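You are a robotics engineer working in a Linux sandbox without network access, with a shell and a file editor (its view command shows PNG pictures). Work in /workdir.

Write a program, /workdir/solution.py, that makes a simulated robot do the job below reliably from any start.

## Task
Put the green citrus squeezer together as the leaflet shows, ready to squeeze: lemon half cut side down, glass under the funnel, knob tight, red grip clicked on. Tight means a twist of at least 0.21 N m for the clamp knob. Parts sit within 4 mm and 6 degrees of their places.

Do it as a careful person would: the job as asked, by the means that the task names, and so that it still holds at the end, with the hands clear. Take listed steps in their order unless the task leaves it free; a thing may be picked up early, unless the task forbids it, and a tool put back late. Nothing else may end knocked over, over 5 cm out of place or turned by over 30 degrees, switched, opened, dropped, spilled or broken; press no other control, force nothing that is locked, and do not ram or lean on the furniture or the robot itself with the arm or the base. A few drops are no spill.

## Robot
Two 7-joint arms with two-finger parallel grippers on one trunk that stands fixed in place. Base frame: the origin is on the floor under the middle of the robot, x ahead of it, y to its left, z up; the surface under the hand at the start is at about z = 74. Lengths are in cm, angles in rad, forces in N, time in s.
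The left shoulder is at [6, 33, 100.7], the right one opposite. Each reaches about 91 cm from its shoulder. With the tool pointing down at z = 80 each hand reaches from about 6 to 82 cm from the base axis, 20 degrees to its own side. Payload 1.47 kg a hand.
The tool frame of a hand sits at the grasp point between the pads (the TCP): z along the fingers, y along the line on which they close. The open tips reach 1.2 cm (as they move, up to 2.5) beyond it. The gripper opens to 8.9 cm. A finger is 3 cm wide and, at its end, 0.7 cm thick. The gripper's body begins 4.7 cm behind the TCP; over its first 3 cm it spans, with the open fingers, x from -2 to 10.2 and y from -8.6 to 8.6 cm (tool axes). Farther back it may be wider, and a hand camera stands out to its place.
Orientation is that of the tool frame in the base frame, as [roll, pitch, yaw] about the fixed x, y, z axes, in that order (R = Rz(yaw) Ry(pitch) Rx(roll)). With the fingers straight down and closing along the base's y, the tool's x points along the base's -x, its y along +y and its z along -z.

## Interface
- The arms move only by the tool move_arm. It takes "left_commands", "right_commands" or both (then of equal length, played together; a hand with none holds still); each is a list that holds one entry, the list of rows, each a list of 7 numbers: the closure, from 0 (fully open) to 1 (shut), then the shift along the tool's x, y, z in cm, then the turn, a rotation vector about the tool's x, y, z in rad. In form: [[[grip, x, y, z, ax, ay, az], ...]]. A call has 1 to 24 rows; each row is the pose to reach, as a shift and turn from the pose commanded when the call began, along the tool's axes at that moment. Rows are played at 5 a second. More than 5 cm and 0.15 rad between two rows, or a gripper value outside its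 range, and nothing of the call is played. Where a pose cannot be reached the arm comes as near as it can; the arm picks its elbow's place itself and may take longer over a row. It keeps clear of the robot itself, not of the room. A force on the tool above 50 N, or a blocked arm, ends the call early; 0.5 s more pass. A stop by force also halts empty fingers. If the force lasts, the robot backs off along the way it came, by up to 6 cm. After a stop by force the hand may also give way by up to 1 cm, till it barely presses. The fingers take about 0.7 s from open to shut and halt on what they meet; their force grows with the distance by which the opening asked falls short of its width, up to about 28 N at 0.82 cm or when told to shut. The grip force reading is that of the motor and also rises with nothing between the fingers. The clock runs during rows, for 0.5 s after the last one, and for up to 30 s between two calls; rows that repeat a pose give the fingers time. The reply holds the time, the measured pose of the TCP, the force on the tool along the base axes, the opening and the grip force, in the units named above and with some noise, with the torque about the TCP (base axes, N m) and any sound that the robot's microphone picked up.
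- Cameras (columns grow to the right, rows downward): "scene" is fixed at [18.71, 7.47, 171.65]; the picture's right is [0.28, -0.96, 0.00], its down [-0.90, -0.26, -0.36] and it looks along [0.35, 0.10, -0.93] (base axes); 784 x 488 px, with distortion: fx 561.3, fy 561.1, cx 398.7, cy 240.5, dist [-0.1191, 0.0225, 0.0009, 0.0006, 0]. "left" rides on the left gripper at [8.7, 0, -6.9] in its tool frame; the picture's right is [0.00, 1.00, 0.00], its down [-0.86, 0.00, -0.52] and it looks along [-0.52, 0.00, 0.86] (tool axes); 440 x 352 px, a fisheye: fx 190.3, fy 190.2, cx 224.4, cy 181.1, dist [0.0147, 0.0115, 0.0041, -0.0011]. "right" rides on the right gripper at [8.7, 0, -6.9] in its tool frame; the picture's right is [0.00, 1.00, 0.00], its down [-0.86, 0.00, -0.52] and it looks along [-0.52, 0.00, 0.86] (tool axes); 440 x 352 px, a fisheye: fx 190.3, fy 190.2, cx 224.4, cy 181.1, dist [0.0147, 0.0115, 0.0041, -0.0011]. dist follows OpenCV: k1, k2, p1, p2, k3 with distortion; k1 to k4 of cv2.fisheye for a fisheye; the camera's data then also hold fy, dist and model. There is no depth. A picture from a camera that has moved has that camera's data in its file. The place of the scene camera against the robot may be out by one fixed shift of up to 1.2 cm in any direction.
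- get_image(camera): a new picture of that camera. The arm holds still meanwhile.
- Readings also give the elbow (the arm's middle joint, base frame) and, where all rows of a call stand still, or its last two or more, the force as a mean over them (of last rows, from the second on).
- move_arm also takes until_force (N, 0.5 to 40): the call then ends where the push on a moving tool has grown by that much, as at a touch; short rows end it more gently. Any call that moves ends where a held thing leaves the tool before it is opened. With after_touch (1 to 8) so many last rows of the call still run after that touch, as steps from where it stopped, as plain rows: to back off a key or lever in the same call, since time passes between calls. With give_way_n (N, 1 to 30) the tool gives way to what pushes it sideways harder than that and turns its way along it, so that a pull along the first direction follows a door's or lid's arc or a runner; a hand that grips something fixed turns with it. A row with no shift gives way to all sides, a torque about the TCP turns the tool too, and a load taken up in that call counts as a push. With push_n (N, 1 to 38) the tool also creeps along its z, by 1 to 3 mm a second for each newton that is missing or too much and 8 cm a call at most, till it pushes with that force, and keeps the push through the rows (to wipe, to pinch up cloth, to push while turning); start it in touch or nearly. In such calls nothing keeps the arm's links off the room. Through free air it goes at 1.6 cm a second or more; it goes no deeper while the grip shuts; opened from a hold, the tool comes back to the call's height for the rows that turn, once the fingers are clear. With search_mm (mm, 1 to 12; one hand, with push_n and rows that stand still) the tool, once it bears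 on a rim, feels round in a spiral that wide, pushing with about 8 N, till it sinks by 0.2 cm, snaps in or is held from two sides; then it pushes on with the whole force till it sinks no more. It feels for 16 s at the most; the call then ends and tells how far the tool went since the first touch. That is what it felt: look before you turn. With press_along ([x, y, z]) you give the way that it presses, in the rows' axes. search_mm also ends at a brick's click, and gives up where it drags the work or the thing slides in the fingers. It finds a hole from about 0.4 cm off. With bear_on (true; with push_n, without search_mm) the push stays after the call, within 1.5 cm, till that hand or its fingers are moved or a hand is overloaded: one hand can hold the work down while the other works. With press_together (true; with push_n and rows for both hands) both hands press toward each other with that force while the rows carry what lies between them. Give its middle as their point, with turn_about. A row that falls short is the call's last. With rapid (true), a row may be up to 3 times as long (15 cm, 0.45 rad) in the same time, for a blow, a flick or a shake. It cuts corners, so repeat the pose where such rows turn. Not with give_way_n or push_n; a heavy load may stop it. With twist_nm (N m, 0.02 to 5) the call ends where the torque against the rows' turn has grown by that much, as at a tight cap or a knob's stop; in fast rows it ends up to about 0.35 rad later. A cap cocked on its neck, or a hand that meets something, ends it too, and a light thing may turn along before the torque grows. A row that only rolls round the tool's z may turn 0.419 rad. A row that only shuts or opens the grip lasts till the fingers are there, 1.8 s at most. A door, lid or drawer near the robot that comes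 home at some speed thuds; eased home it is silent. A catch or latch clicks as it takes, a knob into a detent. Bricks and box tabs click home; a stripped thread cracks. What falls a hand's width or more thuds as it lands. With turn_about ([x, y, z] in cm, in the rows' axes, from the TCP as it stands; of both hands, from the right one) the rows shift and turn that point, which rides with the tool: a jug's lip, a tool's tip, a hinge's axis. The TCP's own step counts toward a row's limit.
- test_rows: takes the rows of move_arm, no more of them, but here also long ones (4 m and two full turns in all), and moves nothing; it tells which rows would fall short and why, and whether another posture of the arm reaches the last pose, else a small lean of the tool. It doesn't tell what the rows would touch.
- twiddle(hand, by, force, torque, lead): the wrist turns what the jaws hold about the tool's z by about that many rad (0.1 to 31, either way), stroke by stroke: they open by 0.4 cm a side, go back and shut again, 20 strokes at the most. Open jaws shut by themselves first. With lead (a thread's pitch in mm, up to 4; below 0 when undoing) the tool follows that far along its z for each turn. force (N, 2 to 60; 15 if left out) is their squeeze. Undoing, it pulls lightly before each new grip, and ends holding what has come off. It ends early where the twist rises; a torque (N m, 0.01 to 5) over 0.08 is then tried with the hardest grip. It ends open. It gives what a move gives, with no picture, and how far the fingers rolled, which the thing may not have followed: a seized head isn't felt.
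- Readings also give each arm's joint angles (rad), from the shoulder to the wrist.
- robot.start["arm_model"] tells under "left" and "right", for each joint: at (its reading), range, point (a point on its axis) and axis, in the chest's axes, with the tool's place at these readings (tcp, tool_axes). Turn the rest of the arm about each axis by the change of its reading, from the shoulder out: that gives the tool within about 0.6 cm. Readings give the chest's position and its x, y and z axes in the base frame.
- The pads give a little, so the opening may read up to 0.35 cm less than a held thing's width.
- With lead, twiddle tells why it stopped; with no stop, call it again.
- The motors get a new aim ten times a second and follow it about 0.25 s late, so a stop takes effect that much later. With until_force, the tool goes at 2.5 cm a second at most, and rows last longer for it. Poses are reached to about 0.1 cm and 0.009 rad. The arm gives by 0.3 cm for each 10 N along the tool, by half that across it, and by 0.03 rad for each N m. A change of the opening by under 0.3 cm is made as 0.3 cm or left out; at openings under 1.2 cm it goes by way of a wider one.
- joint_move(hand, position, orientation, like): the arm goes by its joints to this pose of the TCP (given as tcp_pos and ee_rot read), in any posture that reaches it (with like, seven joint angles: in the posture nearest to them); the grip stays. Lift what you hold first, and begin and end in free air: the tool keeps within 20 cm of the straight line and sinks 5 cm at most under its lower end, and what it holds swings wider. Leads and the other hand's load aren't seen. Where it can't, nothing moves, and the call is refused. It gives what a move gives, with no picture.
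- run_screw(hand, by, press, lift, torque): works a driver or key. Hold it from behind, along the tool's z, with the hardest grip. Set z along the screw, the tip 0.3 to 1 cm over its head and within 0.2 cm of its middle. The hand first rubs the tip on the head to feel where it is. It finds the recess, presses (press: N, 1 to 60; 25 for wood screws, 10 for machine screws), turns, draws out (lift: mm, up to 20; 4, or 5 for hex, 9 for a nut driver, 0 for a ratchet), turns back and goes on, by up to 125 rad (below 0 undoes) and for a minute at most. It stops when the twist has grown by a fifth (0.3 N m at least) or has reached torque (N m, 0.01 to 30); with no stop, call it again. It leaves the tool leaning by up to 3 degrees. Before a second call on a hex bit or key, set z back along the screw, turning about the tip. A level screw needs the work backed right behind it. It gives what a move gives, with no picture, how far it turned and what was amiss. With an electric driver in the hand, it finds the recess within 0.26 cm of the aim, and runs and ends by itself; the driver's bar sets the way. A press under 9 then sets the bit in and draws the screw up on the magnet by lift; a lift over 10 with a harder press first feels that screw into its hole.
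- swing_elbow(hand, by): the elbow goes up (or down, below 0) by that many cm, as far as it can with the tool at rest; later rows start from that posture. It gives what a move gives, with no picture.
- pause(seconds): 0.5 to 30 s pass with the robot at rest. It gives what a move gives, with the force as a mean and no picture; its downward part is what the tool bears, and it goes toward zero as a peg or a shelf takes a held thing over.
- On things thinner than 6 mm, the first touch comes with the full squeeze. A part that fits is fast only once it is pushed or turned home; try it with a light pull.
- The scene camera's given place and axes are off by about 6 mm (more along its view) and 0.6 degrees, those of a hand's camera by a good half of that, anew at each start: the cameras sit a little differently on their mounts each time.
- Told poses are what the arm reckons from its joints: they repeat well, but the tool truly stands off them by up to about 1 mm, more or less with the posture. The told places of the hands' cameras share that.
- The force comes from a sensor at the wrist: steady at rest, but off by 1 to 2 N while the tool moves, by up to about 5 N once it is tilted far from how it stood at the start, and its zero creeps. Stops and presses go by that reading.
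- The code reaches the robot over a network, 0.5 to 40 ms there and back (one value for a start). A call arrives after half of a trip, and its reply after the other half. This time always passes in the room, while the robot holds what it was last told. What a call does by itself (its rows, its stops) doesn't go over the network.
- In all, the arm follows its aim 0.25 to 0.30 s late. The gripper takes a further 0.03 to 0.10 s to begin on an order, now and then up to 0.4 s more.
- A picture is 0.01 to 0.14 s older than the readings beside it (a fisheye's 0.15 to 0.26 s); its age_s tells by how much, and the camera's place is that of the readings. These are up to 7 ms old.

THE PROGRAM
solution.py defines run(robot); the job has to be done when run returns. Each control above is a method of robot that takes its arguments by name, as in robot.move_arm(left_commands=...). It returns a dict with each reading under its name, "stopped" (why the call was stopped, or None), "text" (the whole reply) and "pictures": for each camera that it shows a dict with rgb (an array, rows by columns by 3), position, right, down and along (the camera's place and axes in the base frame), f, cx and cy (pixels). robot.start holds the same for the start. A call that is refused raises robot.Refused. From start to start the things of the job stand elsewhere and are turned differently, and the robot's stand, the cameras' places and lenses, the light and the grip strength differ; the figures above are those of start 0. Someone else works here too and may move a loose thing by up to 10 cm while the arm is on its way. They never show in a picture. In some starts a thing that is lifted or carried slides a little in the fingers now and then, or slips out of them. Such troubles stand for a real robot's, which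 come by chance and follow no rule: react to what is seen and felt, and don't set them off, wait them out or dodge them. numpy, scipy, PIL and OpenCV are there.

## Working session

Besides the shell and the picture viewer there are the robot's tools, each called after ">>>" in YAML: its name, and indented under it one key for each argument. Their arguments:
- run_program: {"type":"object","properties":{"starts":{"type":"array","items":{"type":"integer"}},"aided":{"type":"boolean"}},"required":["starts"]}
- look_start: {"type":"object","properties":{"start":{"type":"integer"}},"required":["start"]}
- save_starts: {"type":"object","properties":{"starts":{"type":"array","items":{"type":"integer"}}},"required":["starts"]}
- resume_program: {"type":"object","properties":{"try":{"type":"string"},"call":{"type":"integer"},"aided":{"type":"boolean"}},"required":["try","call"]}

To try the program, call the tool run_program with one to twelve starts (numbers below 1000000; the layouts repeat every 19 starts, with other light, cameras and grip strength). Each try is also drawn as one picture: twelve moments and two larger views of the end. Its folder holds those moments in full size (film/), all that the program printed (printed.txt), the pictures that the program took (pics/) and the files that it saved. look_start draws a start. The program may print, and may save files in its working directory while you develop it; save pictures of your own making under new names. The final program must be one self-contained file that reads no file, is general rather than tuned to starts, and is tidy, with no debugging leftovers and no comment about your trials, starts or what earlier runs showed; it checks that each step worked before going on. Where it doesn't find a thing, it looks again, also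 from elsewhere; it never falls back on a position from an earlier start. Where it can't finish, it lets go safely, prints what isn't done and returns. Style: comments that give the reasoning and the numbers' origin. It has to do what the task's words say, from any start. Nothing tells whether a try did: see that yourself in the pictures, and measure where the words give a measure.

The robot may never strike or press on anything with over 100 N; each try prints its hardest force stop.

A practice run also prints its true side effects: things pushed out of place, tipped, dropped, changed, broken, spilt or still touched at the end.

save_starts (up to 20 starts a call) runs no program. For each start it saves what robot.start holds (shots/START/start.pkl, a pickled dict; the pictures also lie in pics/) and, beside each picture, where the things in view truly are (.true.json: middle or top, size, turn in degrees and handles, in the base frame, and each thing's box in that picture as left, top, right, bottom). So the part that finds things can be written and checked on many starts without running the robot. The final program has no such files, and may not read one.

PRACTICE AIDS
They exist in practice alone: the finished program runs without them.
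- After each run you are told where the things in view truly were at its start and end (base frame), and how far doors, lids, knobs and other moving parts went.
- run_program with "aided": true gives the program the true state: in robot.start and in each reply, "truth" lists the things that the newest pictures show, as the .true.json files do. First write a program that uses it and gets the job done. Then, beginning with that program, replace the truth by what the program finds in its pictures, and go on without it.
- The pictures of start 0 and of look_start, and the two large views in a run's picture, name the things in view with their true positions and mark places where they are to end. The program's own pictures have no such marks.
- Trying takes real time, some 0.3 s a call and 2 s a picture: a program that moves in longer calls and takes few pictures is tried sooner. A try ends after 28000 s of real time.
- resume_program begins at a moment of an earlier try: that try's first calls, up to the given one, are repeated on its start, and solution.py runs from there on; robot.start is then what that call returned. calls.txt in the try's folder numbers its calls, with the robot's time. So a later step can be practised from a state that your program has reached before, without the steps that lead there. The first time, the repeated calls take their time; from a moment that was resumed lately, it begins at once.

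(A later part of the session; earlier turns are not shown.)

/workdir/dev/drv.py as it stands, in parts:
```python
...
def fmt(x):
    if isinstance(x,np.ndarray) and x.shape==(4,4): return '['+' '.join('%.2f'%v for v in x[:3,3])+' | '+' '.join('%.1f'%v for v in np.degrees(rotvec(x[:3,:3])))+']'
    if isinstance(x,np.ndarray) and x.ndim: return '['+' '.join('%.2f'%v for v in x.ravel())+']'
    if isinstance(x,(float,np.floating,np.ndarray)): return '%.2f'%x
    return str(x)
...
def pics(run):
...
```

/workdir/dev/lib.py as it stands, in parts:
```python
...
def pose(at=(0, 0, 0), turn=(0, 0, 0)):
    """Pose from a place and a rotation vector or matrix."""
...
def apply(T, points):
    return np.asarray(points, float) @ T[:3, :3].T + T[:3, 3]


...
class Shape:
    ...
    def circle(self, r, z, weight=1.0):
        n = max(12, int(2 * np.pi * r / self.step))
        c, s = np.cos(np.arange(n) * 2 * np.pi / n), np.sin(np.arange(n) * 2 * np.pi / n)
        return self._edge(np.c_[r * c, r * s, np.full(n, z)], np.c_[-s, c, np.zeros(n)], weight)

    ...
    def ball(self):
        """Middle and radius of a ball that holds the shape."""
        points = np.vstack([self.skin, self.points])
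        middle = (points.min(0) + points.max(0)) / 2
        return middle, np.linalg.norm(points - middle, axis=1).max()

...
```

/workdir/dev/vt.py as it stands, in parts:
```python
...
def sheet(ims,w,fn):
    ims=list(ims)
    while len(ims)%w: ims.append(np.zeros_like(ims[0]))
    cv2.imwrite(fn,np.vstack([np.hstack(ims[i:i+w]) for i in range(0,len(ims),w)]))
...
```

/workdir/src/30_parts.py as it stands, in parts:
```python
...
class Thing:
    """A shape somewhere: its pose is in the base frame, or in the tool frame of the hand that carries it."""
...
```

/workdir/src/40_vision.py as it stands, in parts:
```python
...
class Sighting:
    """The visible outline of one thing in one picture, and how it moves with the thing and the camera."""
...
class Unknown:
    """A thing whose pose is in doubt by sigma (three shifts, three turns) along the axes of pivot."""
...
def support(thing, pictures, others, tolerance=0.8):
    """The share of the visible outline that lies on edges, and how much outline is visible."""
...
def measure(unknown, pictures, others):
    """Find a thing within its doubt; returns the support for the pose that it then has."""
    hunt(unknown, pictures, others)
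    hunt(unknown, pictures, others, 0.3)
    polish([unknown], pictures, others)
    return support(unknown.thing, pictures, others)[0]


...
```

```bash
cd /workdir && grep -v '>>' runs/025_start0/notes.txt | grep -v ' near ' | awk '!/   twist/ || c++%6==0' | cut -c1-170 | sed -n 1,200p
```

```text
  39 p12      97 calibrated [0.66 0.74 0.70 0.74 0.61 0.72 0.73 0.71]
  50 p16     147 found stand leaflet sleeve dish lemon sleeve grip strainer knob bracket head funnel rod glass other
  50 p16     147 == state 0 call 50 cpu 49
  53 p16     182 reach dish left 2 32 [40.89 22.57 82.96] tilt 0.15
  54 p17     182 hover dish 0.75 [-0.06 0.08 0.02 | 0.0 0.0 0.0]
  54 p17     182        true-mine [-0.01 -0.16 0.01] yaw 119.0 tilt 0
  58 p17     188 closed dish 5.95 28.30
  60 p18     189 first [-0.09 -0.02 -0.05 | 0.0 1.2 -0.0]
  62 p19     191 hold 0.62 0.69 [0.16 -0.01 -0.04 | -0.1 -1.1 0.0] 0.12
  62 p19     191        true-mine [0.05 -0.08 -0.03] yaw 119.0 tilt 0
  64 p20     196 hold 0.67 0.76 [0.10 -0.00 -0.04 | 0.1 -0.9 -0.0] 0.08
  64 p20     196        true-mine [0.03 -0.03 0.00] yaw 166.0 tilt 0
  64 p20     196 stand 0.64 225.00 [0.05 0.16 0.01]
  67 p20     199 lowered -0.03 [0.50 0.10 0.90]
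  70 p21     202 seated 0.70 [-0.13 0.03 0.01 | 0.3 -0.1 0.0]
  70 p21     202        true-mine [-0.02 -0.04 -0.07] yaw 166.0 tilt 0 | stand true-mine [-0.04 -0.11 -0.34] yaw -87.0 tilt 0
  70 p21     202 == state 1 call 70 cpu 50
  72 p21     208 reach glass left 2 19 [38.80 44.54 86.50] tilt 0.21
  73 p22     208 hover glass 0.49 [-0.06 -0.08 0.00 | -0.0 0.0 0.0]
  73 p22     208        true-mine [0.05 0.01 -0.08] yaw 64.0 tilt 0
  77 p22     215 closed glass 5.11 27.80
  79 p23     215 first [0.00 -0.00 0.04 | 0.0 -1.4 -0.0]
  81 p24     217 hold 0.59 0.60 [-0.02 -0.00 0.02 | 0.1 -0.1 0.0] 0.04
  81 p24     217        true-mine [0.07 -0.03 -0.04] yaw 64.0 tilt 0
  84 p25     224 hold 0.41 0.47 [0.11 -0.02 -0.10 | 0.7 1.5 -0.0] 0.30
  84 p25     224        true-mine [0.08 -0.15 -0.04] yaw 6.0 tilt 0
  84 p25     224 stand 0.65 308.41 [0.02 -0.11 -0.00]
  87 p25     228 lowered -0.05 [0.40 0.20 0.10]
  90 p26     231 seated 0.53 [-0.26 -0.18 -0.01 | -1.2 1.2 -0.0]
  90 p26     231        true-mine [0.08 -0.14 -0.08] yaw 6.0 tilt 0 | stand true-mine [-0.04 -0.11 -0.34] yaw -87.0 tilt 0
  90 p26     231 == state 2 call 90 cpu 51
  92 p26     238 reach sleeve left 1 20 [54.50 23.88 83.61] tilt 42.00
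  93 p27     238 hover sleeve 0.79 [-0.08 0.01 0.01 | 0.0 -0.0 0.0]
  93 p27     238        true-mine [0.06 -0.03 -0.06] yaw -106.0 tilt 0
  97 p27     243 closed sleeve 2.81 28.00
  99 p28     244 first [0.06 -0.01 -0.06 | 0.1 0.9 -0.1]
 101 p29     246 hold 0.75 0.88 [0.09 -0.00 -0.15 | -0.0 -0.7 0.0] 0.12
 101 p29     246        true-mine [-0.04 -0.13 -0.13] yaw -106.0 tilt 0
 103 p30     250 hold 0.80 0.80 [0.01 -0.00 -0.01 | -0.1 -0.1 0.1] 0.02
 103 p30     250        true-mine [-0.06 -0.14 -0.10] yaw -43.0 tilt 1
 103 p30     250 stand 0.63 267.15 [-0.06 0.08 0.01]
 108 p30     262 lowered 0.01 [-0.80 0.00 -0.80]
 111 p31     265 seated 0.77 [0.00 -0.01 -0.01 | -0.2 -0.1 0.0]
 111 p31     265        true-mine [0.03 -0.13 -0.15] yaw -44.0 tilt 0 | stand true-mine [-0.04 -0.11 -0.34] yaw -87.0 tilt 0
 111 p31     265 == state 3 call 111 cpu 52
 113 p31     272 reach bracket left 5 2 [53.27 47.19 82.01] tilt 39.82
 114 p32     272 hover bracket 0.65 [0.03 -0.01 0.09 | 0.0 0.0 -0.2]
 114 p32     272        true-mine [-0.04 -0.04 -0.12] yaw 87.0 tilt 0
 118 p32     278 closed bracket 2.71 27.60
 120 p33     278 first [0.06 -0.01 -0.02 | -0.2 -0.2 -0.3]
 122 p34     280 hold 0.53 0.54 [0.04 -0.01 -0.04 | -0.3 0.5 0.2] 0.08
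 122 p34     280        true-mine [0.11 -0.02 -0.13] yaw 87.0 tilt 0
 125 p35     288 hold 0.38 0.50 [0.09 0.00 0.09 | -0.0 0.9 0.1] 0.15
 125 p35     288        true-mine [-0.03 -0.15 -0.06] yaw -87.0 tilt 0
 125 p35     288 stand 0.77 126.95 [-0.04 -0.10 -0.00]
 129 p35     293 lowered 12.09 [-1.20 -1.20 -0.90]
 130 p35     301 searched [0.04 0.03 4.14 | -1.0 0.9 -0.3] 
 132 p35     305 lowered -0.09 [0.10 -0.40 -0.10]
 135 p36     308 seated 0.67 [0.07 0.11 -0.05 | -1.0 1.0 -0.1]
 135 p36     308        true-mine [-0.09 -0.12 -0.23] yaw -87.0 tilt 2 | stand true-mine [-0.04 -0.11 -0.34] yaw -87.0 tilt 0
 135 p36     308 == state 4 call 135 cpu 52
 138 p36     322 reach funnel left 2 14 [58.05 34.12 85.88] tilt 0.30
 139 p37     322 hover funnel 0.59 [0.02 0.01 0.01 | -0.0 0.0 0.0]
 139 p37     322        true-mine [-0.07 -0.03 0.09] yaw -44.0 tilt 0
 143 p37     328 closed funnel 7.03 27.80
 145 p38     328 first [-0.00 -0.02 -0.13 | -0.3 0.7 0.0]
 147 p39     330 hold 0.68 0.68 [0.03 -0.01 -0.04 | -0.1 0.2 0.0] 0.05
 147 p39     330        true-mine [0.01 0.02 0.10] yaw -44.0 tilt 0
 150 p40     337 hold 0.67 0.71 [-0.01 -0.00 0.04 | 0.0 0.1 -0.0] 0.04
 150 p40     337        true-mine [-0.04 -0.08 0.09] yaw -146.0 tilt 0
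 150 p40     337 stand 0.67 305.63 [-0.00 0.05 0.00]
 153 p40     342 lowered -0.20 [-0.20 0.00 -0.10]
 156 p41     344 seated 0.68 [-0.24 0.04 -0.04 | 0.5 2.6 -0.1]
 156 p41     344        true-mine [-0.02 -0.14 -0.16] yaw -146.0 tilt 2 | stand true-mine [-0.04 -0.11 -0.34] yaw -87.0 tilt 0
 156 p41     344 == state 5 call 156 cpu 53
 157 p41     349 reach strainer left 3 28 [37.27 -16.32 83.29] tilt 7.51
 158 p42     349 hover strainer 0.73 [0.03 0.11 0.02 | -0.0 0.0 0.0]
 158 p42     349        true-mine [-0.08 -0.10 -0.11] yaw 117.0 tilt 0
 162 p42     355 closed strainer 6.24 28.30
 164 p43     356 first [0.04 -0.01 -0.09 | -0.4 0.1 0.1]
 166 p44     358 hold 0.63 0.66 [0.03 -0.01 -0.08 | -0.5 0.4 0.1] 0.10
 166 p44     358        true-mine [-0.08 -0.09 0.00] yaw 117.0 tilt 0
 169 p45     368 hold 0.60 0.61 [0.02 -0.01 -0.03 | 0.0 0.1 -0.0] 0.04
 169 p45     368        true-mine [-0.05 -0.05 -0.02] yaw -90.0 tilt 0
 169 p45     368 stand 0.67 200.95 [-0.09 -0.16 -0.00]
 172 p45     371 lowered -0.05 [0.20 0.50 0.80]
 175 p46     374 seated 0.74 [0.03 -0.06 0.06 | 0.2 -1.7 -0.2]
 175 p46     374        true-mine [-0.03 -0.11 -0.06] yaw -90.0 tilt 2 | stand true-mine [0.06 0.03 -0.34] yaw -87.0 tilt 0
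 175 p46     374 == state 6 call 175 cpu 54
 177 p46     382 reach lemon left 3 32 [46.45 -10.99 83.51] tilt 7.91
 178 p47     382 hover lemon 0.65 [-0.05 0.21 0.01 | -0.0 0.0 -0.0]
 178 p47     382        true-mine [0.02 -0.12 0.04] yaw 104.0 tilt 0
 182 p47     388 closed lemon 4.44 15.00
 184 p48     389 first [0.04 -0.01 -0.06 | -0.1 -0.2 0.0]
 186 p49     390 hold 0.56 0.77 [0.34 -0.01 -0.27 | 0.0 -7.5 0.0] 0.28
 186 p49     390        true-mine [-0.25 -0.07 -0.33] yaw 104.0 tilt 0
 188 p50     395 hold 0.67 0.79 [0.08 -0.00 -0.09 | -0.0 1.9 -0.0] 0.20
 188 p50     395        true-mine [-0.31 -0.22 -0.40] yaw 106.0 tilt 8
 188 p50     395 stand 0.64 266.38 [0.12 0.13 0.00]
 191 p50     397 lowered 1.11 [-0.10 0.30 -0.10]
 194 p51     400 seated 0.64 [0.40 -0.20 0.02 | -0.0 0.2 -0.0]
 194 p51     400        true-mine [-0.25 -0.12 -0.06] yaw 106.0 tilt 2 | stand true-mine [-0.06 -0.09 -0.35] yaw -87.0 tilt 0
 194 p51     400 == state 7 call 194 cpu 55
 196 p51     409 reach sleeve left 0 10 [65.24 28.00 83.98] tilt 37.99
 197 p52     409 hover sleeve 0.88 [0.04 0.02 0.04 | 0.0 -0.0 0.0]
 197 p52     409        true-mine [-0.14 -0.06 -0.11] yaw 38.0 tilt 0
 201 p52     414 closed sleeve 2.88 27.90
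 203 p53     415 first [0.10 -0.01 -0.16 | -0.1 1.5 0.1]
 205 p54     417 hold 0.74 0.78 [0.05 -0.00 -0.09 | 0.0 0.0 -0.0] 0.10
 205 p54     417        true-mine [-0.08 -0.15 -0.12] yaw 37.0 tilt 0
 207 p55     422 hold 0.74 0.81 [0.08 0.01 -0.10 | 0.0 -0.1 -0.0] 0.12
 207 p55     422        true-mine [-0.12 -0.11 -0.05] yaw -36.0 tilt 0
 207 p55     422 stand 0.66 130.71 [-0.18 -0.09 0.00]
 211 p55     427 lowered 9.31 [1.60 -0.20 0.00]
 212 p55     439 searched [-0.19 -0.05 1.54 | 0.7 -0.2 179.9] 
 213 p55     441 lowered 0.03 [3.20 -1.50 0.70]
 216 p56     444 seated 0.77 [0.03 -0.00 0.03 | -0.1 -0.0 0.0]
 216 p56     444        true-mine [-0.01 -0.01 -0.05] yaw -37.0 tilt 1 | stand true-mine [0.12 0.02 -0.34] yaw -87.0 tilt 0
 216 p56     444 == state 8 call 216 cpu 56
 218 p56     454 reach head left 3 12 [57.10 -2.24 85.93] tilt 0.11
 219 p57     454 hover head 0.54 [0.06 -0.08 0.05 | -0.0 -0.0 -0.2]
 219 p57     454        true-mine [0.07 -0.11 0.02] yaw -95.0 tilt 0
 223 p57     460 closed head 2.71 28.20
 225 p58     460 first [0.12 0.05 -0.11 | 0.4 -0.7 -0.0]
 227 p59     462 hold 0.62 0.63 [0.07 0.01 -0.06 | 0.0 -0.0 -0.0] 0.09
 227 p59     462        true-mine [0.07 -0.16 -0.00] yaw -95.0 tilt 0
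 229 p60     467 hold 0.48 0.53 [0.35 0.02 -0.01 | 0.1 -2.9 0.0] 0.08
 229 p60     467        true-mine [-0.01 -0.12 0.04] yaw -88.0 tilt 0
 229 p60     467 stand 0.79 179.77 [0.27 0.08 -0.01]
 233 p60     471 lowered 5.65 [-1.10 0.80 -2.40]
 234 p60     479 searched [0.16 0.03 -0.01 | -0.2 0.8 0.4] 
 234 p60     479 lowered -0.01 [-1.20 0.80 -0.40]
 237 p61     482 seated 0.59 [0.24 -0.01 0.05 | -0.2 0.3 0.4]
 237 p61     482        true-mine [-0.19 -0.20 -0.08] yaw -87.0 tilt 1 | stand true-mine [-0.15 -0.10 -0.35] yaw -87.0 tilt 0
 237 p61     482 == state 9 call 237 cpu 56
 238 p61     487 reach knob left 0 14 [40.65 2.87 83.49] tilt 0.21
 239 p62     487 hover knob 0.66 [-0.05 0.01 -0.01 | 0.0 0.0 0.6]
 239 p62     487        true-mine [-0.07 -0.04 -0.01] yaw 63.0 tilt 0
 243 p62     492 closed knob 3.12 28.20
 245 p63     493 first [-0.09 0.00 0.00 | 0.0 1.9 -0.1]
 247 p64     495 hold 0.63 0.64 [-0.06 -0.01 0.03 | -0.0 0.5 -0.1] 0.05
 247 p64     495        true-mine [-0.01 -0.02 -0.00] yaw 63.0 tilt 0
 250 p65     502 hold 0.44 0.47 [-0.25 -0.01 -0.02 | -0.0 6.9 -0.0] 0.12
 250 p65     502        true-mine [-0.01 -0.09 0.01] yaw -2.0 tilt 0
 250 p65     502 stand 0.79 149.40 [-0.05 0.07 0.01]
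 254 p65     506 lowered 1.38 [-0.80 0.90 0.50]
 255 p65     510 searched [0.24 0.03 0.65 | -0.2 -0.0 14.8] 
 255 p65     510 lowered 0.65 [-0.70 0.90 0.80]
 256 p65     511 stroke 0.00 3.78 3.12 -0.00 0.65 [-0.20 0.80 0.40]
 259 p65     519    twist 3.78 0.04 3.12 False
 264 p65     530 stroke 3.78 3.91 3.19 -0.01 0.64 [-2.30 3.20 1.30]
 272 p65     550 stroke 7.70 3.91 3.12 0.00 0.55 [-0.50 1.40 0.80]
 280 p65     572 stroke 11.61 3.91 3.19 0.01 0.43 [-1.20 3.20 0.80]
 288 p65     591 stroke 15.54 3.91 3.12 -0.03 0.35 [-0.70 2.50 2.20]
 296 p65     612 stroke 19.45 3.91 3.19 -0.02 0.28 [-3.60 2.00 0.60]
 304 p65     633 stroke 23.37 3.91 3.12 -0.00 0.18 [-0.80 2.00 0.70]
 307 p65     642    twist 3.92 0.05 3.12 False
 312 p65     652 stroke 27.29 3.91 3.19 0.03 0.13 [1.30 -0.30 0.40]
 320 p65     674 stroke 31.21 3.91 3.12 -0.03 0.07 [0.10 1.20 0.70]
 328 p65     696 stroke 35.12 3.91 3.19 0.01 -0.04 [1.00 -1.00 0.70]
 336 p65     708    twist 0.09 -0.03 3.19 True
 348 p65     720    twist 0.03 -0.06 3.19 True
 360 p65     732    twist 0.04 -0.03 3.19 True
 372 p65     744    twist 0.03 -0.06 3.19 True
 384 p65     756    twist 0.03 -0.10 3.19 True
 396 p65     768    twist 0.02 -0.10 3.19 True
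 408 p65     780    twist 0.01 -0.10 3.07 True
 421 p65     798 stroke 38.01 1.48 3.19 0.05 -0.02 [3.70 0.10 0.50]
 425 p65     802    twist 0.01 -0.26 3.19 True
 437 p65     814    twist 0.01 -0.28 3.07 True
 449 p65     826    twist 0.02 -0.25 3.07 True
 461 p65     838    twist 0.01 -0.26 3.07 True
 473 p65     850    twist 0.02 -0.28 3.12 True
 481 p65     859 stroke 38.43 4.05 3.19 -0.14 -0.21 [0.90 2.00 2.00]
 488 p66     866 seated 0.61 [0.17 -0.10 -0.01 | 0.3 0.0 1.2]
 488 p66     866        true-mine [-0.18 -0.09 -0.11] yaw -42.0 tilt 0 | stand true-mine [-0.15 -0.10 -0.35] yaw -87.0 tilt 0
 488 p66     866 == state 10 call 488 cpu 59
 494 p68     879 stand 0.65 314.65 [-0.21 -0.01 0.01]
 494 p68     879 host head 2 0.52 [0.12 0.05 -0.01 | 0.7 0.3 0.7]
 497 p68     894 reach rod right 10 42 [59.82 -16.95 83.08] tilt 0.09
 498 p69     894 hover rod 0.83 [-0.01 -0.05 0.23 | -1.4 0.0 -0.0]
 498 p69     894        true-mine [0.06 0.16 0.02] yaw 69.0 tilt 92
 502 p69     900 closed rod 1.01 28.30
 504 p70     901 first [-0.09 -0.01 -0.08 | -0.0 -0.1 0.1]
 506 p71     903 hold 0.46 0.63 [-0.08 -0.01 -0.20 | -0.0 1.3 -0.1] 0.04
 506 p71     903        true-mine [0.10 0.09 -0.10] yaw 62.0 tilt 92
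 510 p72     915 hold 0.63 0.64 [-0.04 0.01 0.05 | -0.1 -0.5 0.1] 0.05
 510 p72     915        true-mine [-0.02 0.16 -0.11] yaw 94.0 tilt 20
 510 p72     915 stand 0.00 0.00 [0.00 0.00 0.00]
 513 p72     919 lowered 0.01 [-2.10 -4.70 -3.20]
 516 p73     922 seated 0.58 [-0.08 -0.04 0.03 | 2.0 -0.0 -0.1]
 516 p73     922        true-mine [0.12 -0.14 -0.20] yaw 93.0 tilt 22 | stand true-mine [0.06 -0.05 -0.34] yaw -87.0 tilt 0
 516 p73     922 == state 11 call 516 cpu 61
 523 p75     942 stand 0.75 256.49 [0.10 -0.18 0.01]
 523 p75     942 host rod 2 0.66 [-0.21 -0.02 -0.06 | 1.9 -0.7 -1.5]
 525 p75     954 reach grip right 3 12 [65.89 -5.06 83.24] tilt 0.42
 526 p76     954 hover grip 0.69 [0.03 0.05 0.23 | 0.1 0.0 -0.0]
 526 p76     954        true-mine [0.17 0.07 0.00] yaw 137.0 tilt 90
 530 p76     960 closed grip 2.40 27.60
 532 p77     960 first [0.03 0.02 -0.03 | -0.0 0.9 0.2]
```

```bash
cd /workdir && grep -v '>>' runs/025_start0/notes.txt | grep -v ' near ' | awk '$1>=320 && $1<=345' | cut -c1-170; echo; grep -v '>>' runs/025_start0/notes.txt | grep -v ' near ' | awk '$1>=405 && $1<=428'| cut -c1-170;  grep -v '>>' runs/025_start0/notes.txt | grep -v ' near ' | awk '$1>=474 && $1<=488'| cut -c1-170; grep -v '>>' runs/025_start0/notes.txt | grep -v ' near ' | awk '$1>=530' | cut -c1-170; grep '>>' runs/025_start0/notes.txt | awk '$1>=328 && $1<=336' | cut -c1-330; ls runs/025_start0; sed -n 330,336p runs/025_start0/calls.txt
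```

```text
 320 p65     674 stroke 31.21 3.91 3.12 -0.03 0.07 [0.10 1.20 0.70]
 323 p65     685    twist 3.92 0.05 3.12 False
 328 p65     696 stroke 35.12 3.91 3.19 0.01 -0.04 [1.00 -1.00 0.70]
 330 p65     702    twist 1.45 -0.02 3.19 True
 332 p65     704    twist 0.14 -0.01 3.19 True
 334 p65     706    twist 0.07 -0.02 3.19 True
 336 p65     708    twist 0.09 -0.03 3.19 True
 338 p65     710    twist 0.06 -0.04 3.19 True
 340 p65     712    twist 0.07 -0.05 3.19 True
 342 p65     714    twist 0.10 -0.06 3.19 True
 344 p65     716    twist 0.03 -0.05 3.19 True

 406 p65     778    twist 0.01 -0.17 3.07 True
 408 p65     780    twist 0.01 -0.10 3.07 True
 410 p65     782    twist 0.01 -0.20 3.07 True
 412 p65     784    twist 0.01 -0.26 3.07 True
 414 p65     786    twist 0.01 -0.32 3.07 True
 416 p65     788    twist 0.01 -0.36 3.07 True
 421 p65     798 stroke 38.01 1.48 3.19 0.05 -0.02 [3.70 0.10 0.50]
 423 p65     800    twist 0.01 -0.27 3.19 True
 425 p65     802    twist 0.01 -0.26 3.19 True
 427 p65     804    twist 0.02 -0.33 3.19 True
 475 p65     852    twist 0.01 -0.20 3.07 True
 477 p65     854    twist 0.01 -0.37 3.07 True
 481 p65     859 stroke 38.43 4.05 3.19 -0.14 -0.21 [0.90 2.00 2.00]
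 483 p65     861    twist 0.02 0.13 3.19 True
 485 p65     862    twist 0.09 0.42 3.19 False
 488 p66     866 seated 0.61 [0.17 -0.10 -0.01 | 0.3 0.0 1.2]
 488 p66     866        true-mine [-0.18 -0.09 -0.11] yaw -42.0 tilt 0 | stand true-mine [-0.15 -0.10 -0.35] yaw -87.0 tilt 0
 488 p66     866 == state 10 call 488 cpu 59
 530 p76     960 closed grip 2.40 27.60
 532 p77     960 first [0.03 0.02 -0.03 | -0.0 0.9 0.2]
 534 p78     962 hold 0.76 0.77 [-0.07 -0.01 0.12 | 0.0 0.5 0.0] 0.11
 534 p78     962        true-mine [0.18 0.09 0.00] yaw 125.0 tilt 90
 537 p79     972 hold 0.72 0.74 [-0.09 -0.00 0.15 | -0.0 0.6 -0.2] 0.13
 537 p79     972        true-mine [-0.04 0.04 -0.14] yaw -88.0 tilt 22
 537 p79     972 stand 0.00 0.00 [0.00 0.00 0.00]
 540 p79     976 lowered 0.16 [-0.70 -0.80 0.00]
 543 p80     979 seated 0.69 [0.10 -0.07 0.14 | -0.1 -0.5 0.1]
 543 p80     979        true-mine [0.03 0.01 -0.01] yaw -88.0 tilt 22 | stand true-mine [-0.04 0.17 -0.34] yaw -87.0 tilt 0
 546 p80     985 press 0.21 [-1.45 -0.02 8.03 | -0.1 110.1 -0.3] []
 547 p80     986 press 2.68 [-1.51 0.05 8.03 | -0.2 110.0 -0.3] []
 548 p80     987 press 4.21 [-1.53 0.04 8.02 | -0.3 109.8 -0.3] []
 549 p80     988 press 5.63 [-1.53 0.05 8.01 | -0.3 109.7 -0.4] []
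 550 p80     989 press 6.78 [-1.54 0.05 8.00 | -0.3 109.6 -0.5] []
 551 p80     990 press 9.77 [-1.58 0.09 7.98 | -0.3 109.4 -0.7] []
 552 p80     990 press 11.19 [-1.62 0.11 7.98 | -0.4 109.3 -0.7] []
 553 p80     992 press 13.39 [-1.60 0.09 7.96 | -0.4 109.1 -0.8] []
 554 p80     992 press 15.10 [-1.57 0.16 7.92 | -0.4 109.0 -0.8] []
 555 p80     993 press 15.55 [-1.64 0.15 7.84 | -0.4 109.0 -0.9] ['snap']
 556 p80     994 == state 12 call 556 cpu 63
 329 p65     700      >> move_arm {'stopped': 'stopped in row 13 (left hand): the torque grew by the amount asked; the commanded pose is now the measured one', 'stopped in row 13 (left hand)': 'the torque grew by the amount asked; the commanded pose is now the measured one'}
 331 p65     702      >> move_arm {'stopped': 'stopped in row 3 (left hand): the torque grew by the amount asked; the commanded pose is now the measured one', 'stopped in row 3 (left hand)': 'the torque grew by the amount asked; the commanded pose is now the measured one'}
 333 p65     705      >> move_arm {'stopped': 'stopped in row 2 (left hand): the torque grew by the amount asked; the commanded pose is now the measured one', 'stopped in row 2 (left hand)': 'the torque grew by the amount asked; the commanded pose is now the measured one'}
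 335 p65     707      >> move_arm {'stopped': 'stopped in row 3 (left hand): the torque grew by the amount asked; the commanded pose is now the measured one', 'stopped in row 3 (left hand)': 'the torque grew by the amount asked; the commanded pose is now the measured one'}
calls.txt
film
film.png
notes.txt
pics
pics.pkl
printed.txt
solution.py
start.pkl
state_0.pkl
state_1.pkl
state_10.pkl
state_11.pkl
state_12.pkl
state_2.pkl
state_3.pkl
state_4.pkl
state_5.pkl
state_6.pkl
state_7.pkl
state_8.pkl
state_9.pkl
330 701.5 s move_arm
331 702.5 s move_arm
332 703.7 s move_arm
333 704.6 s move_arm
334 705.8 s move_arm
335 706.7 s move_arm
336 707.9 s move_arm
```

```bash
cd /workdir && grep -v '>>' runs/025_start2/notes.txt | grep  'stroke\|twist\|press' | awk '/stroke|press/ || c++%4==0' | cut -c1-150; sed -n 60,130p dev/proto.py | cut -c1-200 | grep -n -i -B1 -A12 'moment\|twist' | head -60
```

```text
 289 p74     618 stroke 0.00 4.05 3.15 -0.00 0.66 [0.00 0.30 0.00]
 292 p74     627    twist 4.04 0.03 3.15 False
 297 p74     638 stroke 4.04 4.05 3.15 0.00 0.69 [1.60 -0.60 -0.10]
 305 p74     657 stroke 8.09 4.05 3.15 0.00 0.64 [2.40 -1.20 -0.20]
 313 p74     676 stroke 12.14 4.05 3.15 0.00 0.64 [2.50 -0.90 1.50]
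 321 p74     695 stroke 16.19 4.05 3.15 0.03 0.52 [1.50 -1.20 0.00]
 324 p74     703    twist 4.05 0.00 3.15 False
 329 p74     714 stroke 20.24 4.05 3.15 0.01 0.47 [4.80 -2.60 0.00]
 337 p74     733 stroke 24.30 4.05 3.19 0.01 0.39 [-1.20 1.50 0.00]
 345 p74     753 stroke 28.35 3.91 3.12 0.01 0.33 [-1.90 1.60 0.40]
 353 p74     772 stroke 32.26 3.91 3.19 0.02 0.29 [-1.00 1.60 0.10]
 356 p74     782    twist 3.91 0.02 3.19 False
 361 p74     792 stroke 36.18 3.91 3.08 0.02 0.24 [2.80 -2.30 -0.50]
 369 p74     803    twist 0.04 -0.17 3.08 True
 377 p74     811    twist 0.04 -0.17 3.08 True
 385 p74     819    twist 0.04 -0.15 3.08 True
 393 p74     827    twist 0.03 -0.19 3.08 True
 401 p74     835    twist 0.03 0.02 3.08 True
 409 p74     843    twist 0.01 -0.11 3.08 True
 417 p74     851    twist 0.01 -0.18 3.08 True
 425 p74     858    twist 0.02 -0.16 3.08 True
 433 p74     866    twist 0.02 -0.13 3.08 True
 441 p74     874    twist 0.02 -0.14 3.08 True
 449 p74     882    twist 0.01 -0.15 3.08 True
 457 p74     889    twist 0.01 -0.03 3.08 True
 465 p74     897    twist 0.00 -0.18 3.08 True
 472 p74     909 stroke 38.50 4.05 3.19 -0.17 0.13 [-2.70 -1.00 0.20]
 478 p74     915    twist 0.02 -0.10 3.19 True
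 486 p74     923    twist 0.03 -0.30 3.15 True
 494 p74     931    twist 0.02 -0.01 3.08 True
 582 p95    1094 press 1.18 [0.04 -0.00 8.31 | -179.9 0.1 -0.2] []
 583 p95    1095 press 3.36 [0.05 -0.05 8.30 | -179.8 0.1 -0.2] []
 584 p95    1096 press 4.73 [0.02 -0.04 8.30 | -179.8 -0.0 -0.3] []
 585 p95    1097 press 6.43 [0.07 0.02 8.27 | -179.8 -0.0 -0.3] []
 586 p95    1098 press 8.46 [0.02 0.05 8.26 | -179.7 -0.1 -0.5] []
 587 p95    1099 press 9.86 [0.07 0.09 8.25 | -179.5 -0.1 -0.5] []
 588 p95    1100 press 11.84 [0.08 0.09 8.24 | -179.4 0.0 -0.6] []
 589 p95    1101 press 13.18 [0.11 0.16 8.24 | -179.4 -0.2 -0.7] []
 590 p95    1102 press 13.87 [0.05 0.17 8.15 | -179.4 -0.1 -0.5] ['snap']
1-    def info(s,h,tag):
2:        b=s.b; print('  ',tag,'tcp',b.tool(h)[:3,3],'F',b.reading(h,'contact_force'),'M',b.reading(h,'moment'),'gap',b.gap(h),b.reading(h,'gripper_force'),(b.reply['stopped'] or '')[:60],[k for k in b
3-    def pick(s,th,h,g,spin):
4-        b=s.b; s.park(other(h)); th.pose=th.pose@yawed(spin)
5-        goal=th.pose@g.at; hov=backed(goal,5)
6-        s.travel(h,hov,straight(hov,goal),opening=g.opening,without=None)
7-        p=s.snap(h,'hover '+th.kind); u=on_table(th,.3,.04); sc=measure(u,[p],s.things)
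8-        print('   hover',round(sc,2),u.x,s.true(th.kind,th.middle))
9-        goal=th.pose@g.at
10-        b.line(h,backed(goal,2),1.5); r=b.line(h,goal,.7,until_force=5)
11-        if r: print('descent',r)
12-        b.line(h,goal)
13-        b.jaws(h,0); s.info(h,'closed')
14-        th.pose=inv(b.tool(h))@th.pose; th.carrier=h
```

```bash
cd /workdir && export OMP_NUM_THREADS=1 OPENBLAS_NUM_THREADS=1 && cat > dev/h1.py <<'E'
from drv import *
import sys,glob
# true centre of the carried part in the tool frame, per picture
for run in sys.argv[1:]:
    b,P=pics(run); last=None
    for n,p in P.items():
        for t in p.loads:
            if t.carrier!=p.camera.name: continue
            T=p.tools[t.carrier]; m=apply(T@t.pose,t.shape.ball[0])
            c=[u for u in p.truth if NAMES.get(u['name'])==t.kind]
            if not c: continue
            u=min(c,key=lambda u:np.linalg.norm(np.array(u['centre'])-m)); loc=apply(inv(T),u['centre'])
            if last is None or last[0]!=p.tag: last=(p.tag,loc); print(); print(run[-8:],p.tag.ljust(10),end=' ')
            else: print(f'p{n}',fmt(loc-last[1]),u['tilt'],end='  ')
E
cd dev && python h1.py 025_start0 025_start2
```

```text
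5_start0 0dish      p19 [-0.06 -0.02 0.01] 0  p20 [-0.11 -0.02 -0.00] 0  
5_start0 1glass     p24 [-0.02 0.00 -0.04] 0  p25 [0.10 0.08 -0.02] 0  
5_start0 2sleeve    p29 [-0.00 0.10 -0.01] 0  p30 [-0.07 -0.08 0.01] 1  
5_start0 3bracket   p34 [0.01 -0.02 -0.02] 0  p35 [0.01 -0.18 -0.02] 0  
5_start0 4funnel    p39 [-0.03 0.10 -0.01] 0  p40 [-0.12 0.16 -0.02] 0  
5_start0 5strainer  p44 [-0.03 -0.00 0.01] 0  p45 [0.16 -0.03 -0.02] 0  
5_start0 6lemon     p49 [0.03 -0.02 0.10] 0  p50 [-0.02 0.04 0.08] 8  
5_start0 7sleeve    p54 [-0.08 0.01 0.06] 0  p55 [-0.14 -0.15 0.04] 0  
5_start0 8head      p59 [0.12 0.07 -0.02] 0  p60 [0.02 0.04 -0.06] 0  
5_start0 9knob      p64 [0.02 0.01 -0.03] 0  p65 [0.01 0.10 -0.02] 0  
5_start0 10rod      p71 [0.01 0.01 -0.01] 92  p72 [0.08 0.03 0.08] 20  
5_start0 11grip     p78 [0.02 -0.02 -0.00] 90  p79 [-0.02 0.06 0.09] 22  
5_start2 0dish      p25 [0.08 0.01 -0.02] 0  p26 [0.03 0.07 0.08] 2  
5_start2 1glass     p30 [0.09 0.01 -0.01] 0  p31 [0.08 -0.06 -0.05] 0  
5_start2 2sleeve    p35 [-0.03 -0.00 0.08] 0  p36 [-0.02 -0.02 0.03] 0  
5_start2 3bracket   p40 [-0.07 0.01 -0.00] 0  p41 [0.01 -0.01 -0.01] 9  
5_start2 4funnel    p45 [0.00 0.03 0.04] 0  p46 [0.02 0.01 0.23] 0  
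5_start2 5strainer  p50 [-0.02 -0.00 0.03] 0  p51 [-0.03 -0.03 0.07] 0  
5_start2 6lemon     p55 [0.04 0.04 0.04] 0  p56 [-0.01 0.10 0.08] 0  
5_start2 7sleeve    p63 [0.03 -0.04 -0.04] 0  p64 [-0.08 -0.02 0.02] 0  
5_start2 8head      p68 [0.02 0.03 0.01] 0  p69 [-0.00 -0.08 0.00] 0  
5_start2 9knob      p73 [-0.01 0.03 0.03] 0  p74 [-0.04 0.04 -0.02] 0  
5_start2 10rod      p80 [0.05 0.03 -0.02] 92  p81 [0.07 0.07 0.07] 19  
5_start2 11grip     p87 [0.07 -0.02 -0.04] 90  p92 [-1.15 -0.04 -0.01] 90  p93 [-1.16 -0.02 -0.00] 90  p94 [-1.13 -0.06 -0.02] 22  
```

```bash
cd /workdir && export OMP_NUM_THREADS=1 OPENBLAS_NUM_THREADS=1 && cat > dev/h2.py <<'E'
from drv import *
import sys
def pivot_of(picture,hand):
    up=picture.tools[hand][2,:3]
    return pose((0,0,1.5),EY*np.arctan2(-up[0],-up[2]))
def seen(part,near,picture,others,sig):
    g=Thing(part.kind,near,part.carrier); u=Unknown(g,sig,pivot_of(picture,part.carrier))
    return measure(u,[picture],others),g.pose,u.x
for run in sys.argv[1:]:
    b,P=pics(run); last=None
    for n,p in P.items():
        for t in p.loads:
            if t.carrier!=p.camera.name: continue
            oth=[o for o in p.things if o is not t]
            if last is None or last[0]!=p.tag or last[2]<n-1:
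                sc,first,x=seen(t,t.pose,p,oth,(.1,.05,.1,.01,.02,.01)); last=[p.tag,first,n]; print(); print(p.tag.ljust(9),'%.2f'%sc,end=' ')
            else:
                last[2]=n
                st=support(Thing(t.kind,last[1],t.carrier),[p],oth)[0]
                sc,s,x=seen(t,last[1],p,oth,(.03,.01,.35,.003,.08,.003)); print('| %.2f %.2f  %5.2f %4.1f'%(st,sc,x[2],np.degrees(x[4])),end=' ')
                pv=pivot_of(p,t.carrier)
                for d in (pose((0,0,.3)),pose((0,0,.6),(0,.1,0))):
                    w=pv@inv(d)@inv(pv)@last[1]
                    st=support(Thing(t.kind,w,t.carrier),[p],oth)[0]
                    sc,s,x=seen(t,w,p,oth,(.03,.01,.35,.003,.08,.003)); print(' (%.2f %.2f %.2f %4.1f)'%(st,sc,x[2],np.degrees(x[4])),end='')
E
cd dev && python h2.py 025_start0 025_start2
```

```text
0dish     0.69 | 0.66 0.68  -0.02  0.6  (0.25 0.68 0.28  0.6) (0.18 0.68 0.58  6.3)| 0.64 0.76  -0.07  1.1  (0.21 0.76 0.23  1.1) (0.26 0.76 0.54  6.8)
1glass    0.54 | 0.59 0.59   0.01 -0.2  (0.37 0.59 0.31 -0.1) (0.21 0.59 0.61  5.6)| 0.41 0.41   0.02  0.2  (0.22 0.42 0.32  0.0) (0.18 0.42 0.62  6.0)
2sleeve   0.66 | 0.74 0.85  -0.02  1.7  (0.30 0.85 0.28  1.7) (0.27 0.66 0.50  3.0)| 0.66 0.77  -0.02  1.9  (0.26 0.77 0.28  1.9) (0.16 0.65 0.48  2.7)
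3bracket  0.51 | 0.53 0.54   0.00  0.1  (0.13 0.54 0.30  0.1) (0.12 0.54 0.60  5.8)| 0.37 0.50   0.14  0.9  (0.13 0.50 0.47  1.4) (0.17 0.50 0.74  6.6)
4funnel   0.71 | 0.68 0.68  -0.01  0.0  (0.19 0.68 0.29  0.0) (0.16 0.68 0.59  5.7)| 0.67 0.71   0.03  0.2  (0.23 0.71 0.33  0.2) (0.17 0.71 0.63  5.9)
5strainer 0.67 | 0.63 0.65  -0.03  0.2  (0.22 0.65 0.27  0.2) (0.15 0.65 0.57  5.9)| 0.60 0.61  -0.01  0.0  (0.21 0.60 0.29  0.0) (0.19 0.60 0.59  5.8)
6lemon    0.52 | 0.55 0.66  -0.11 -4.7  (0.30 0.67 0.18 -4.5) (0.03 0.71 0.38 -3.1)| 0.44 0.51  -0.11 -6.1  (0.27 0.59 0.14 -7.7) (0.04 0.65 0.40 -4.2)
7sleeve   0.74 | 0.75 0.78  -0.03  0.6  (0.38 0.79 0.31  2.3) (0.27 0.78 0.58  5.9)| 0.74 0.79   0.02  2.5  (0.30 0.79 0.32  2.6) (0.23 0.77 0.58  6.0)
8head     0.65 | 0.62 0.62  -0.01 -0.1  (0.27 0.62 0.28 -0.1) (0.08 0.63 0.58  5.6)| 0.49 0.52   0.17 -3.9  (0.27 0.52 0.21 -2.3) (0.10 0.52 0.74  1.9)
9knob     0.61 | 0.63 0.64  -0.01  1.1  (0.25 0.64 0.30  1.1) (0.18 0.64 0.60  6.6)| 0.44 0.48  -0.09  7.6  (0.24 0.48 0.24  7.5) (0.21 0.45 0.62  5.0)
10rod     0.56 | 0.47 0.59  -0.50  3.7  (0.36 0.59 -0.18  3.6) (0.21 0.60 0.13  9.2)| 0.50 0.63   0.40  0.9  (0.43 0.62 0.69  0.9) (0.40 0.62 0.99  6.6)
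11grip    0.74 | 0.75 0.76   0.04  0.2  (0.23 0.76 0.33  0.2) (0.36 0.76 0.61  5.7)| 0.71 0.72  -0.01 -0.1  (0.27 0.72 0.29 -0.1) (0.20 0.72 0.59  5.6)
0dish     0.53 | 0.43 0.54   0.02 -2.3  (0.25 0.54 0.30 -2.5) (0.18 0.55 0.60  3.5)| 0.58 0.65   0.08 -1.4  (0.18 0.64 0.37 -1.3) (0.17 0.64 0.66  4.4)
1glass    0.50 | 0.49 0.50   0.03 -0.5  (0.39 0.50 0.32 -0.6) (0.28 0.50 0.62  5.1)| 0.42 0.43   0.03 -0.2  (0.26 0.42 0.33  0.1) (0.22 0.42 0.63  6.5)
2sleeve   0.80 | 0.73 0.73   0.01  0.7  (0.29 0.73 0.31  0.8) (0.21 0.72 0.56  3.9)| 0.83 0.83   0.00  0.5  (0.37 0.83 0.30  0.5) (0.20 0.81 0.56  4.0)
3bracket  0.63 | 0.64 0.79   0.32  8.3  (0.23 0.80 0.62  8.3) (0.16 0.82 0.13 10.5)| 0.50 0.90  -0.49  4.7  (0.25 0.90 -0.19  4.7) (0.14 0.90 0.11 10.4)
4funnel   0.74 | 0.70 0.70  -0.01  0.1  (0.16 0.70 0.28  0.1) (0.18 0.70 0.58  5.8)| 0.36 0.70   0.11  0.1  (0.16 0.70 0.41  0.1) (0.12 0.70 0.71  5.8)
5strainer 0.78 | 0.79 0.80  -0.00  0.2  (0.42 0.80 0.30  0.2) (0.18 0.80 0.60  5.9)| 0.51 0.66  -0.08 -0.7  (0.16 0.66 0.22 -0.7) (0.15 0.66 0.52  5.1)
6lemon    0.61 | 0.54 0.73  -0.11 -4.3  (0.17 0.68 0.17 -5.0) (0.07 0.73 0.44 -1.0)| 0.42 0.55   0.07  1.4  (0.22 0.38 0.17 -7.1) (0.26 0.54 0.42 -6.0)
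7sleeve   0.72 | 0.71 0.72  -0.03  2.3  (0.29 0.72 0.28  2.9) (0.24 0.71 0.59  5.9)| 0.70 0.77  -0.04  2.3  (0.26 0.79 0.29  4.0) (0.21 0.76 0.56  7.7)
8head     0.47 | 0.49 0.51  -0.05 -0.3  (0.32 0.51 0.25 -0.3) (0.23 0.51 0.53  5.3)| 0.49 0.54  -0.09 -0.6  (0.32 0.54 0.26 -0.3) (0.27 0.54 0.52  5.1)
9knob     0.49 | 0.50 0.51   0.00 -0.4  (0.20 0.51 0.30 -0.5) (0.16 0.50 0.58  4.9)| 0.45 0.45  -0.02  1.5  (0.25 0.45 0.28  1.6) (0.28 0.45 0.58  6.7)
10rod     0.51 | 0.37 0.45  -0.57  4.7  (0.27 0.46 -0.25  4.6) (0.22 0.35 -0.55 -1.7)| 0.43 0.61   0.40  3.4  (0.40 0.61 0.69  3.5) (0.27 0.61 0.98  9.2)
11grip    0.61 | 0.68 0.70   0.03  0.4  (0.29 0.70 0.32  0.3) (0.37 0.69 0.58  5.7)
11grip    0.67 | 0.71 0.72   0.02 -0.2  (0.19 0.72 0.32 -0.2) (0.12 0.72 0.61  5.5)| 0.67 0.69   0.00  0.3  (0.29 0.69 0.30  0.4) (0.26 0.69 0.60  6.1)
```

```bash
cd /workdir/dev && export OMP_NUM_THREADS=1 OPENBLAS_NUM_THREADS=1 && cat > h3.py <<'E'
from drv import *
b,P=pics('025_start2'); ims=[]
for n in (39,40,41,54,55,56,79,80,81):
    p=P[n]; im=cv2.resize(p.rgb[...,::-1],None,fx=1,fy=1).copy()
    t0=P[{39:39,40:39,41:39,54:54,55:54,56:54,79:79,80:79,81:79}[n]].loads[0]
    s=Sighting(t0,p,[t for t in p.things if not t.carrier])
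    for u in s.uv: cv2.circle(im,tuple(np.rint(u*16).astype(int)),8,(0,0,255),-1,cv2.LINE_AA,4)
    ims.append(lab(im,n))
sheet(ims,3,'../v/h3.png')
E
python h3.py
```

```text
(no output)
```

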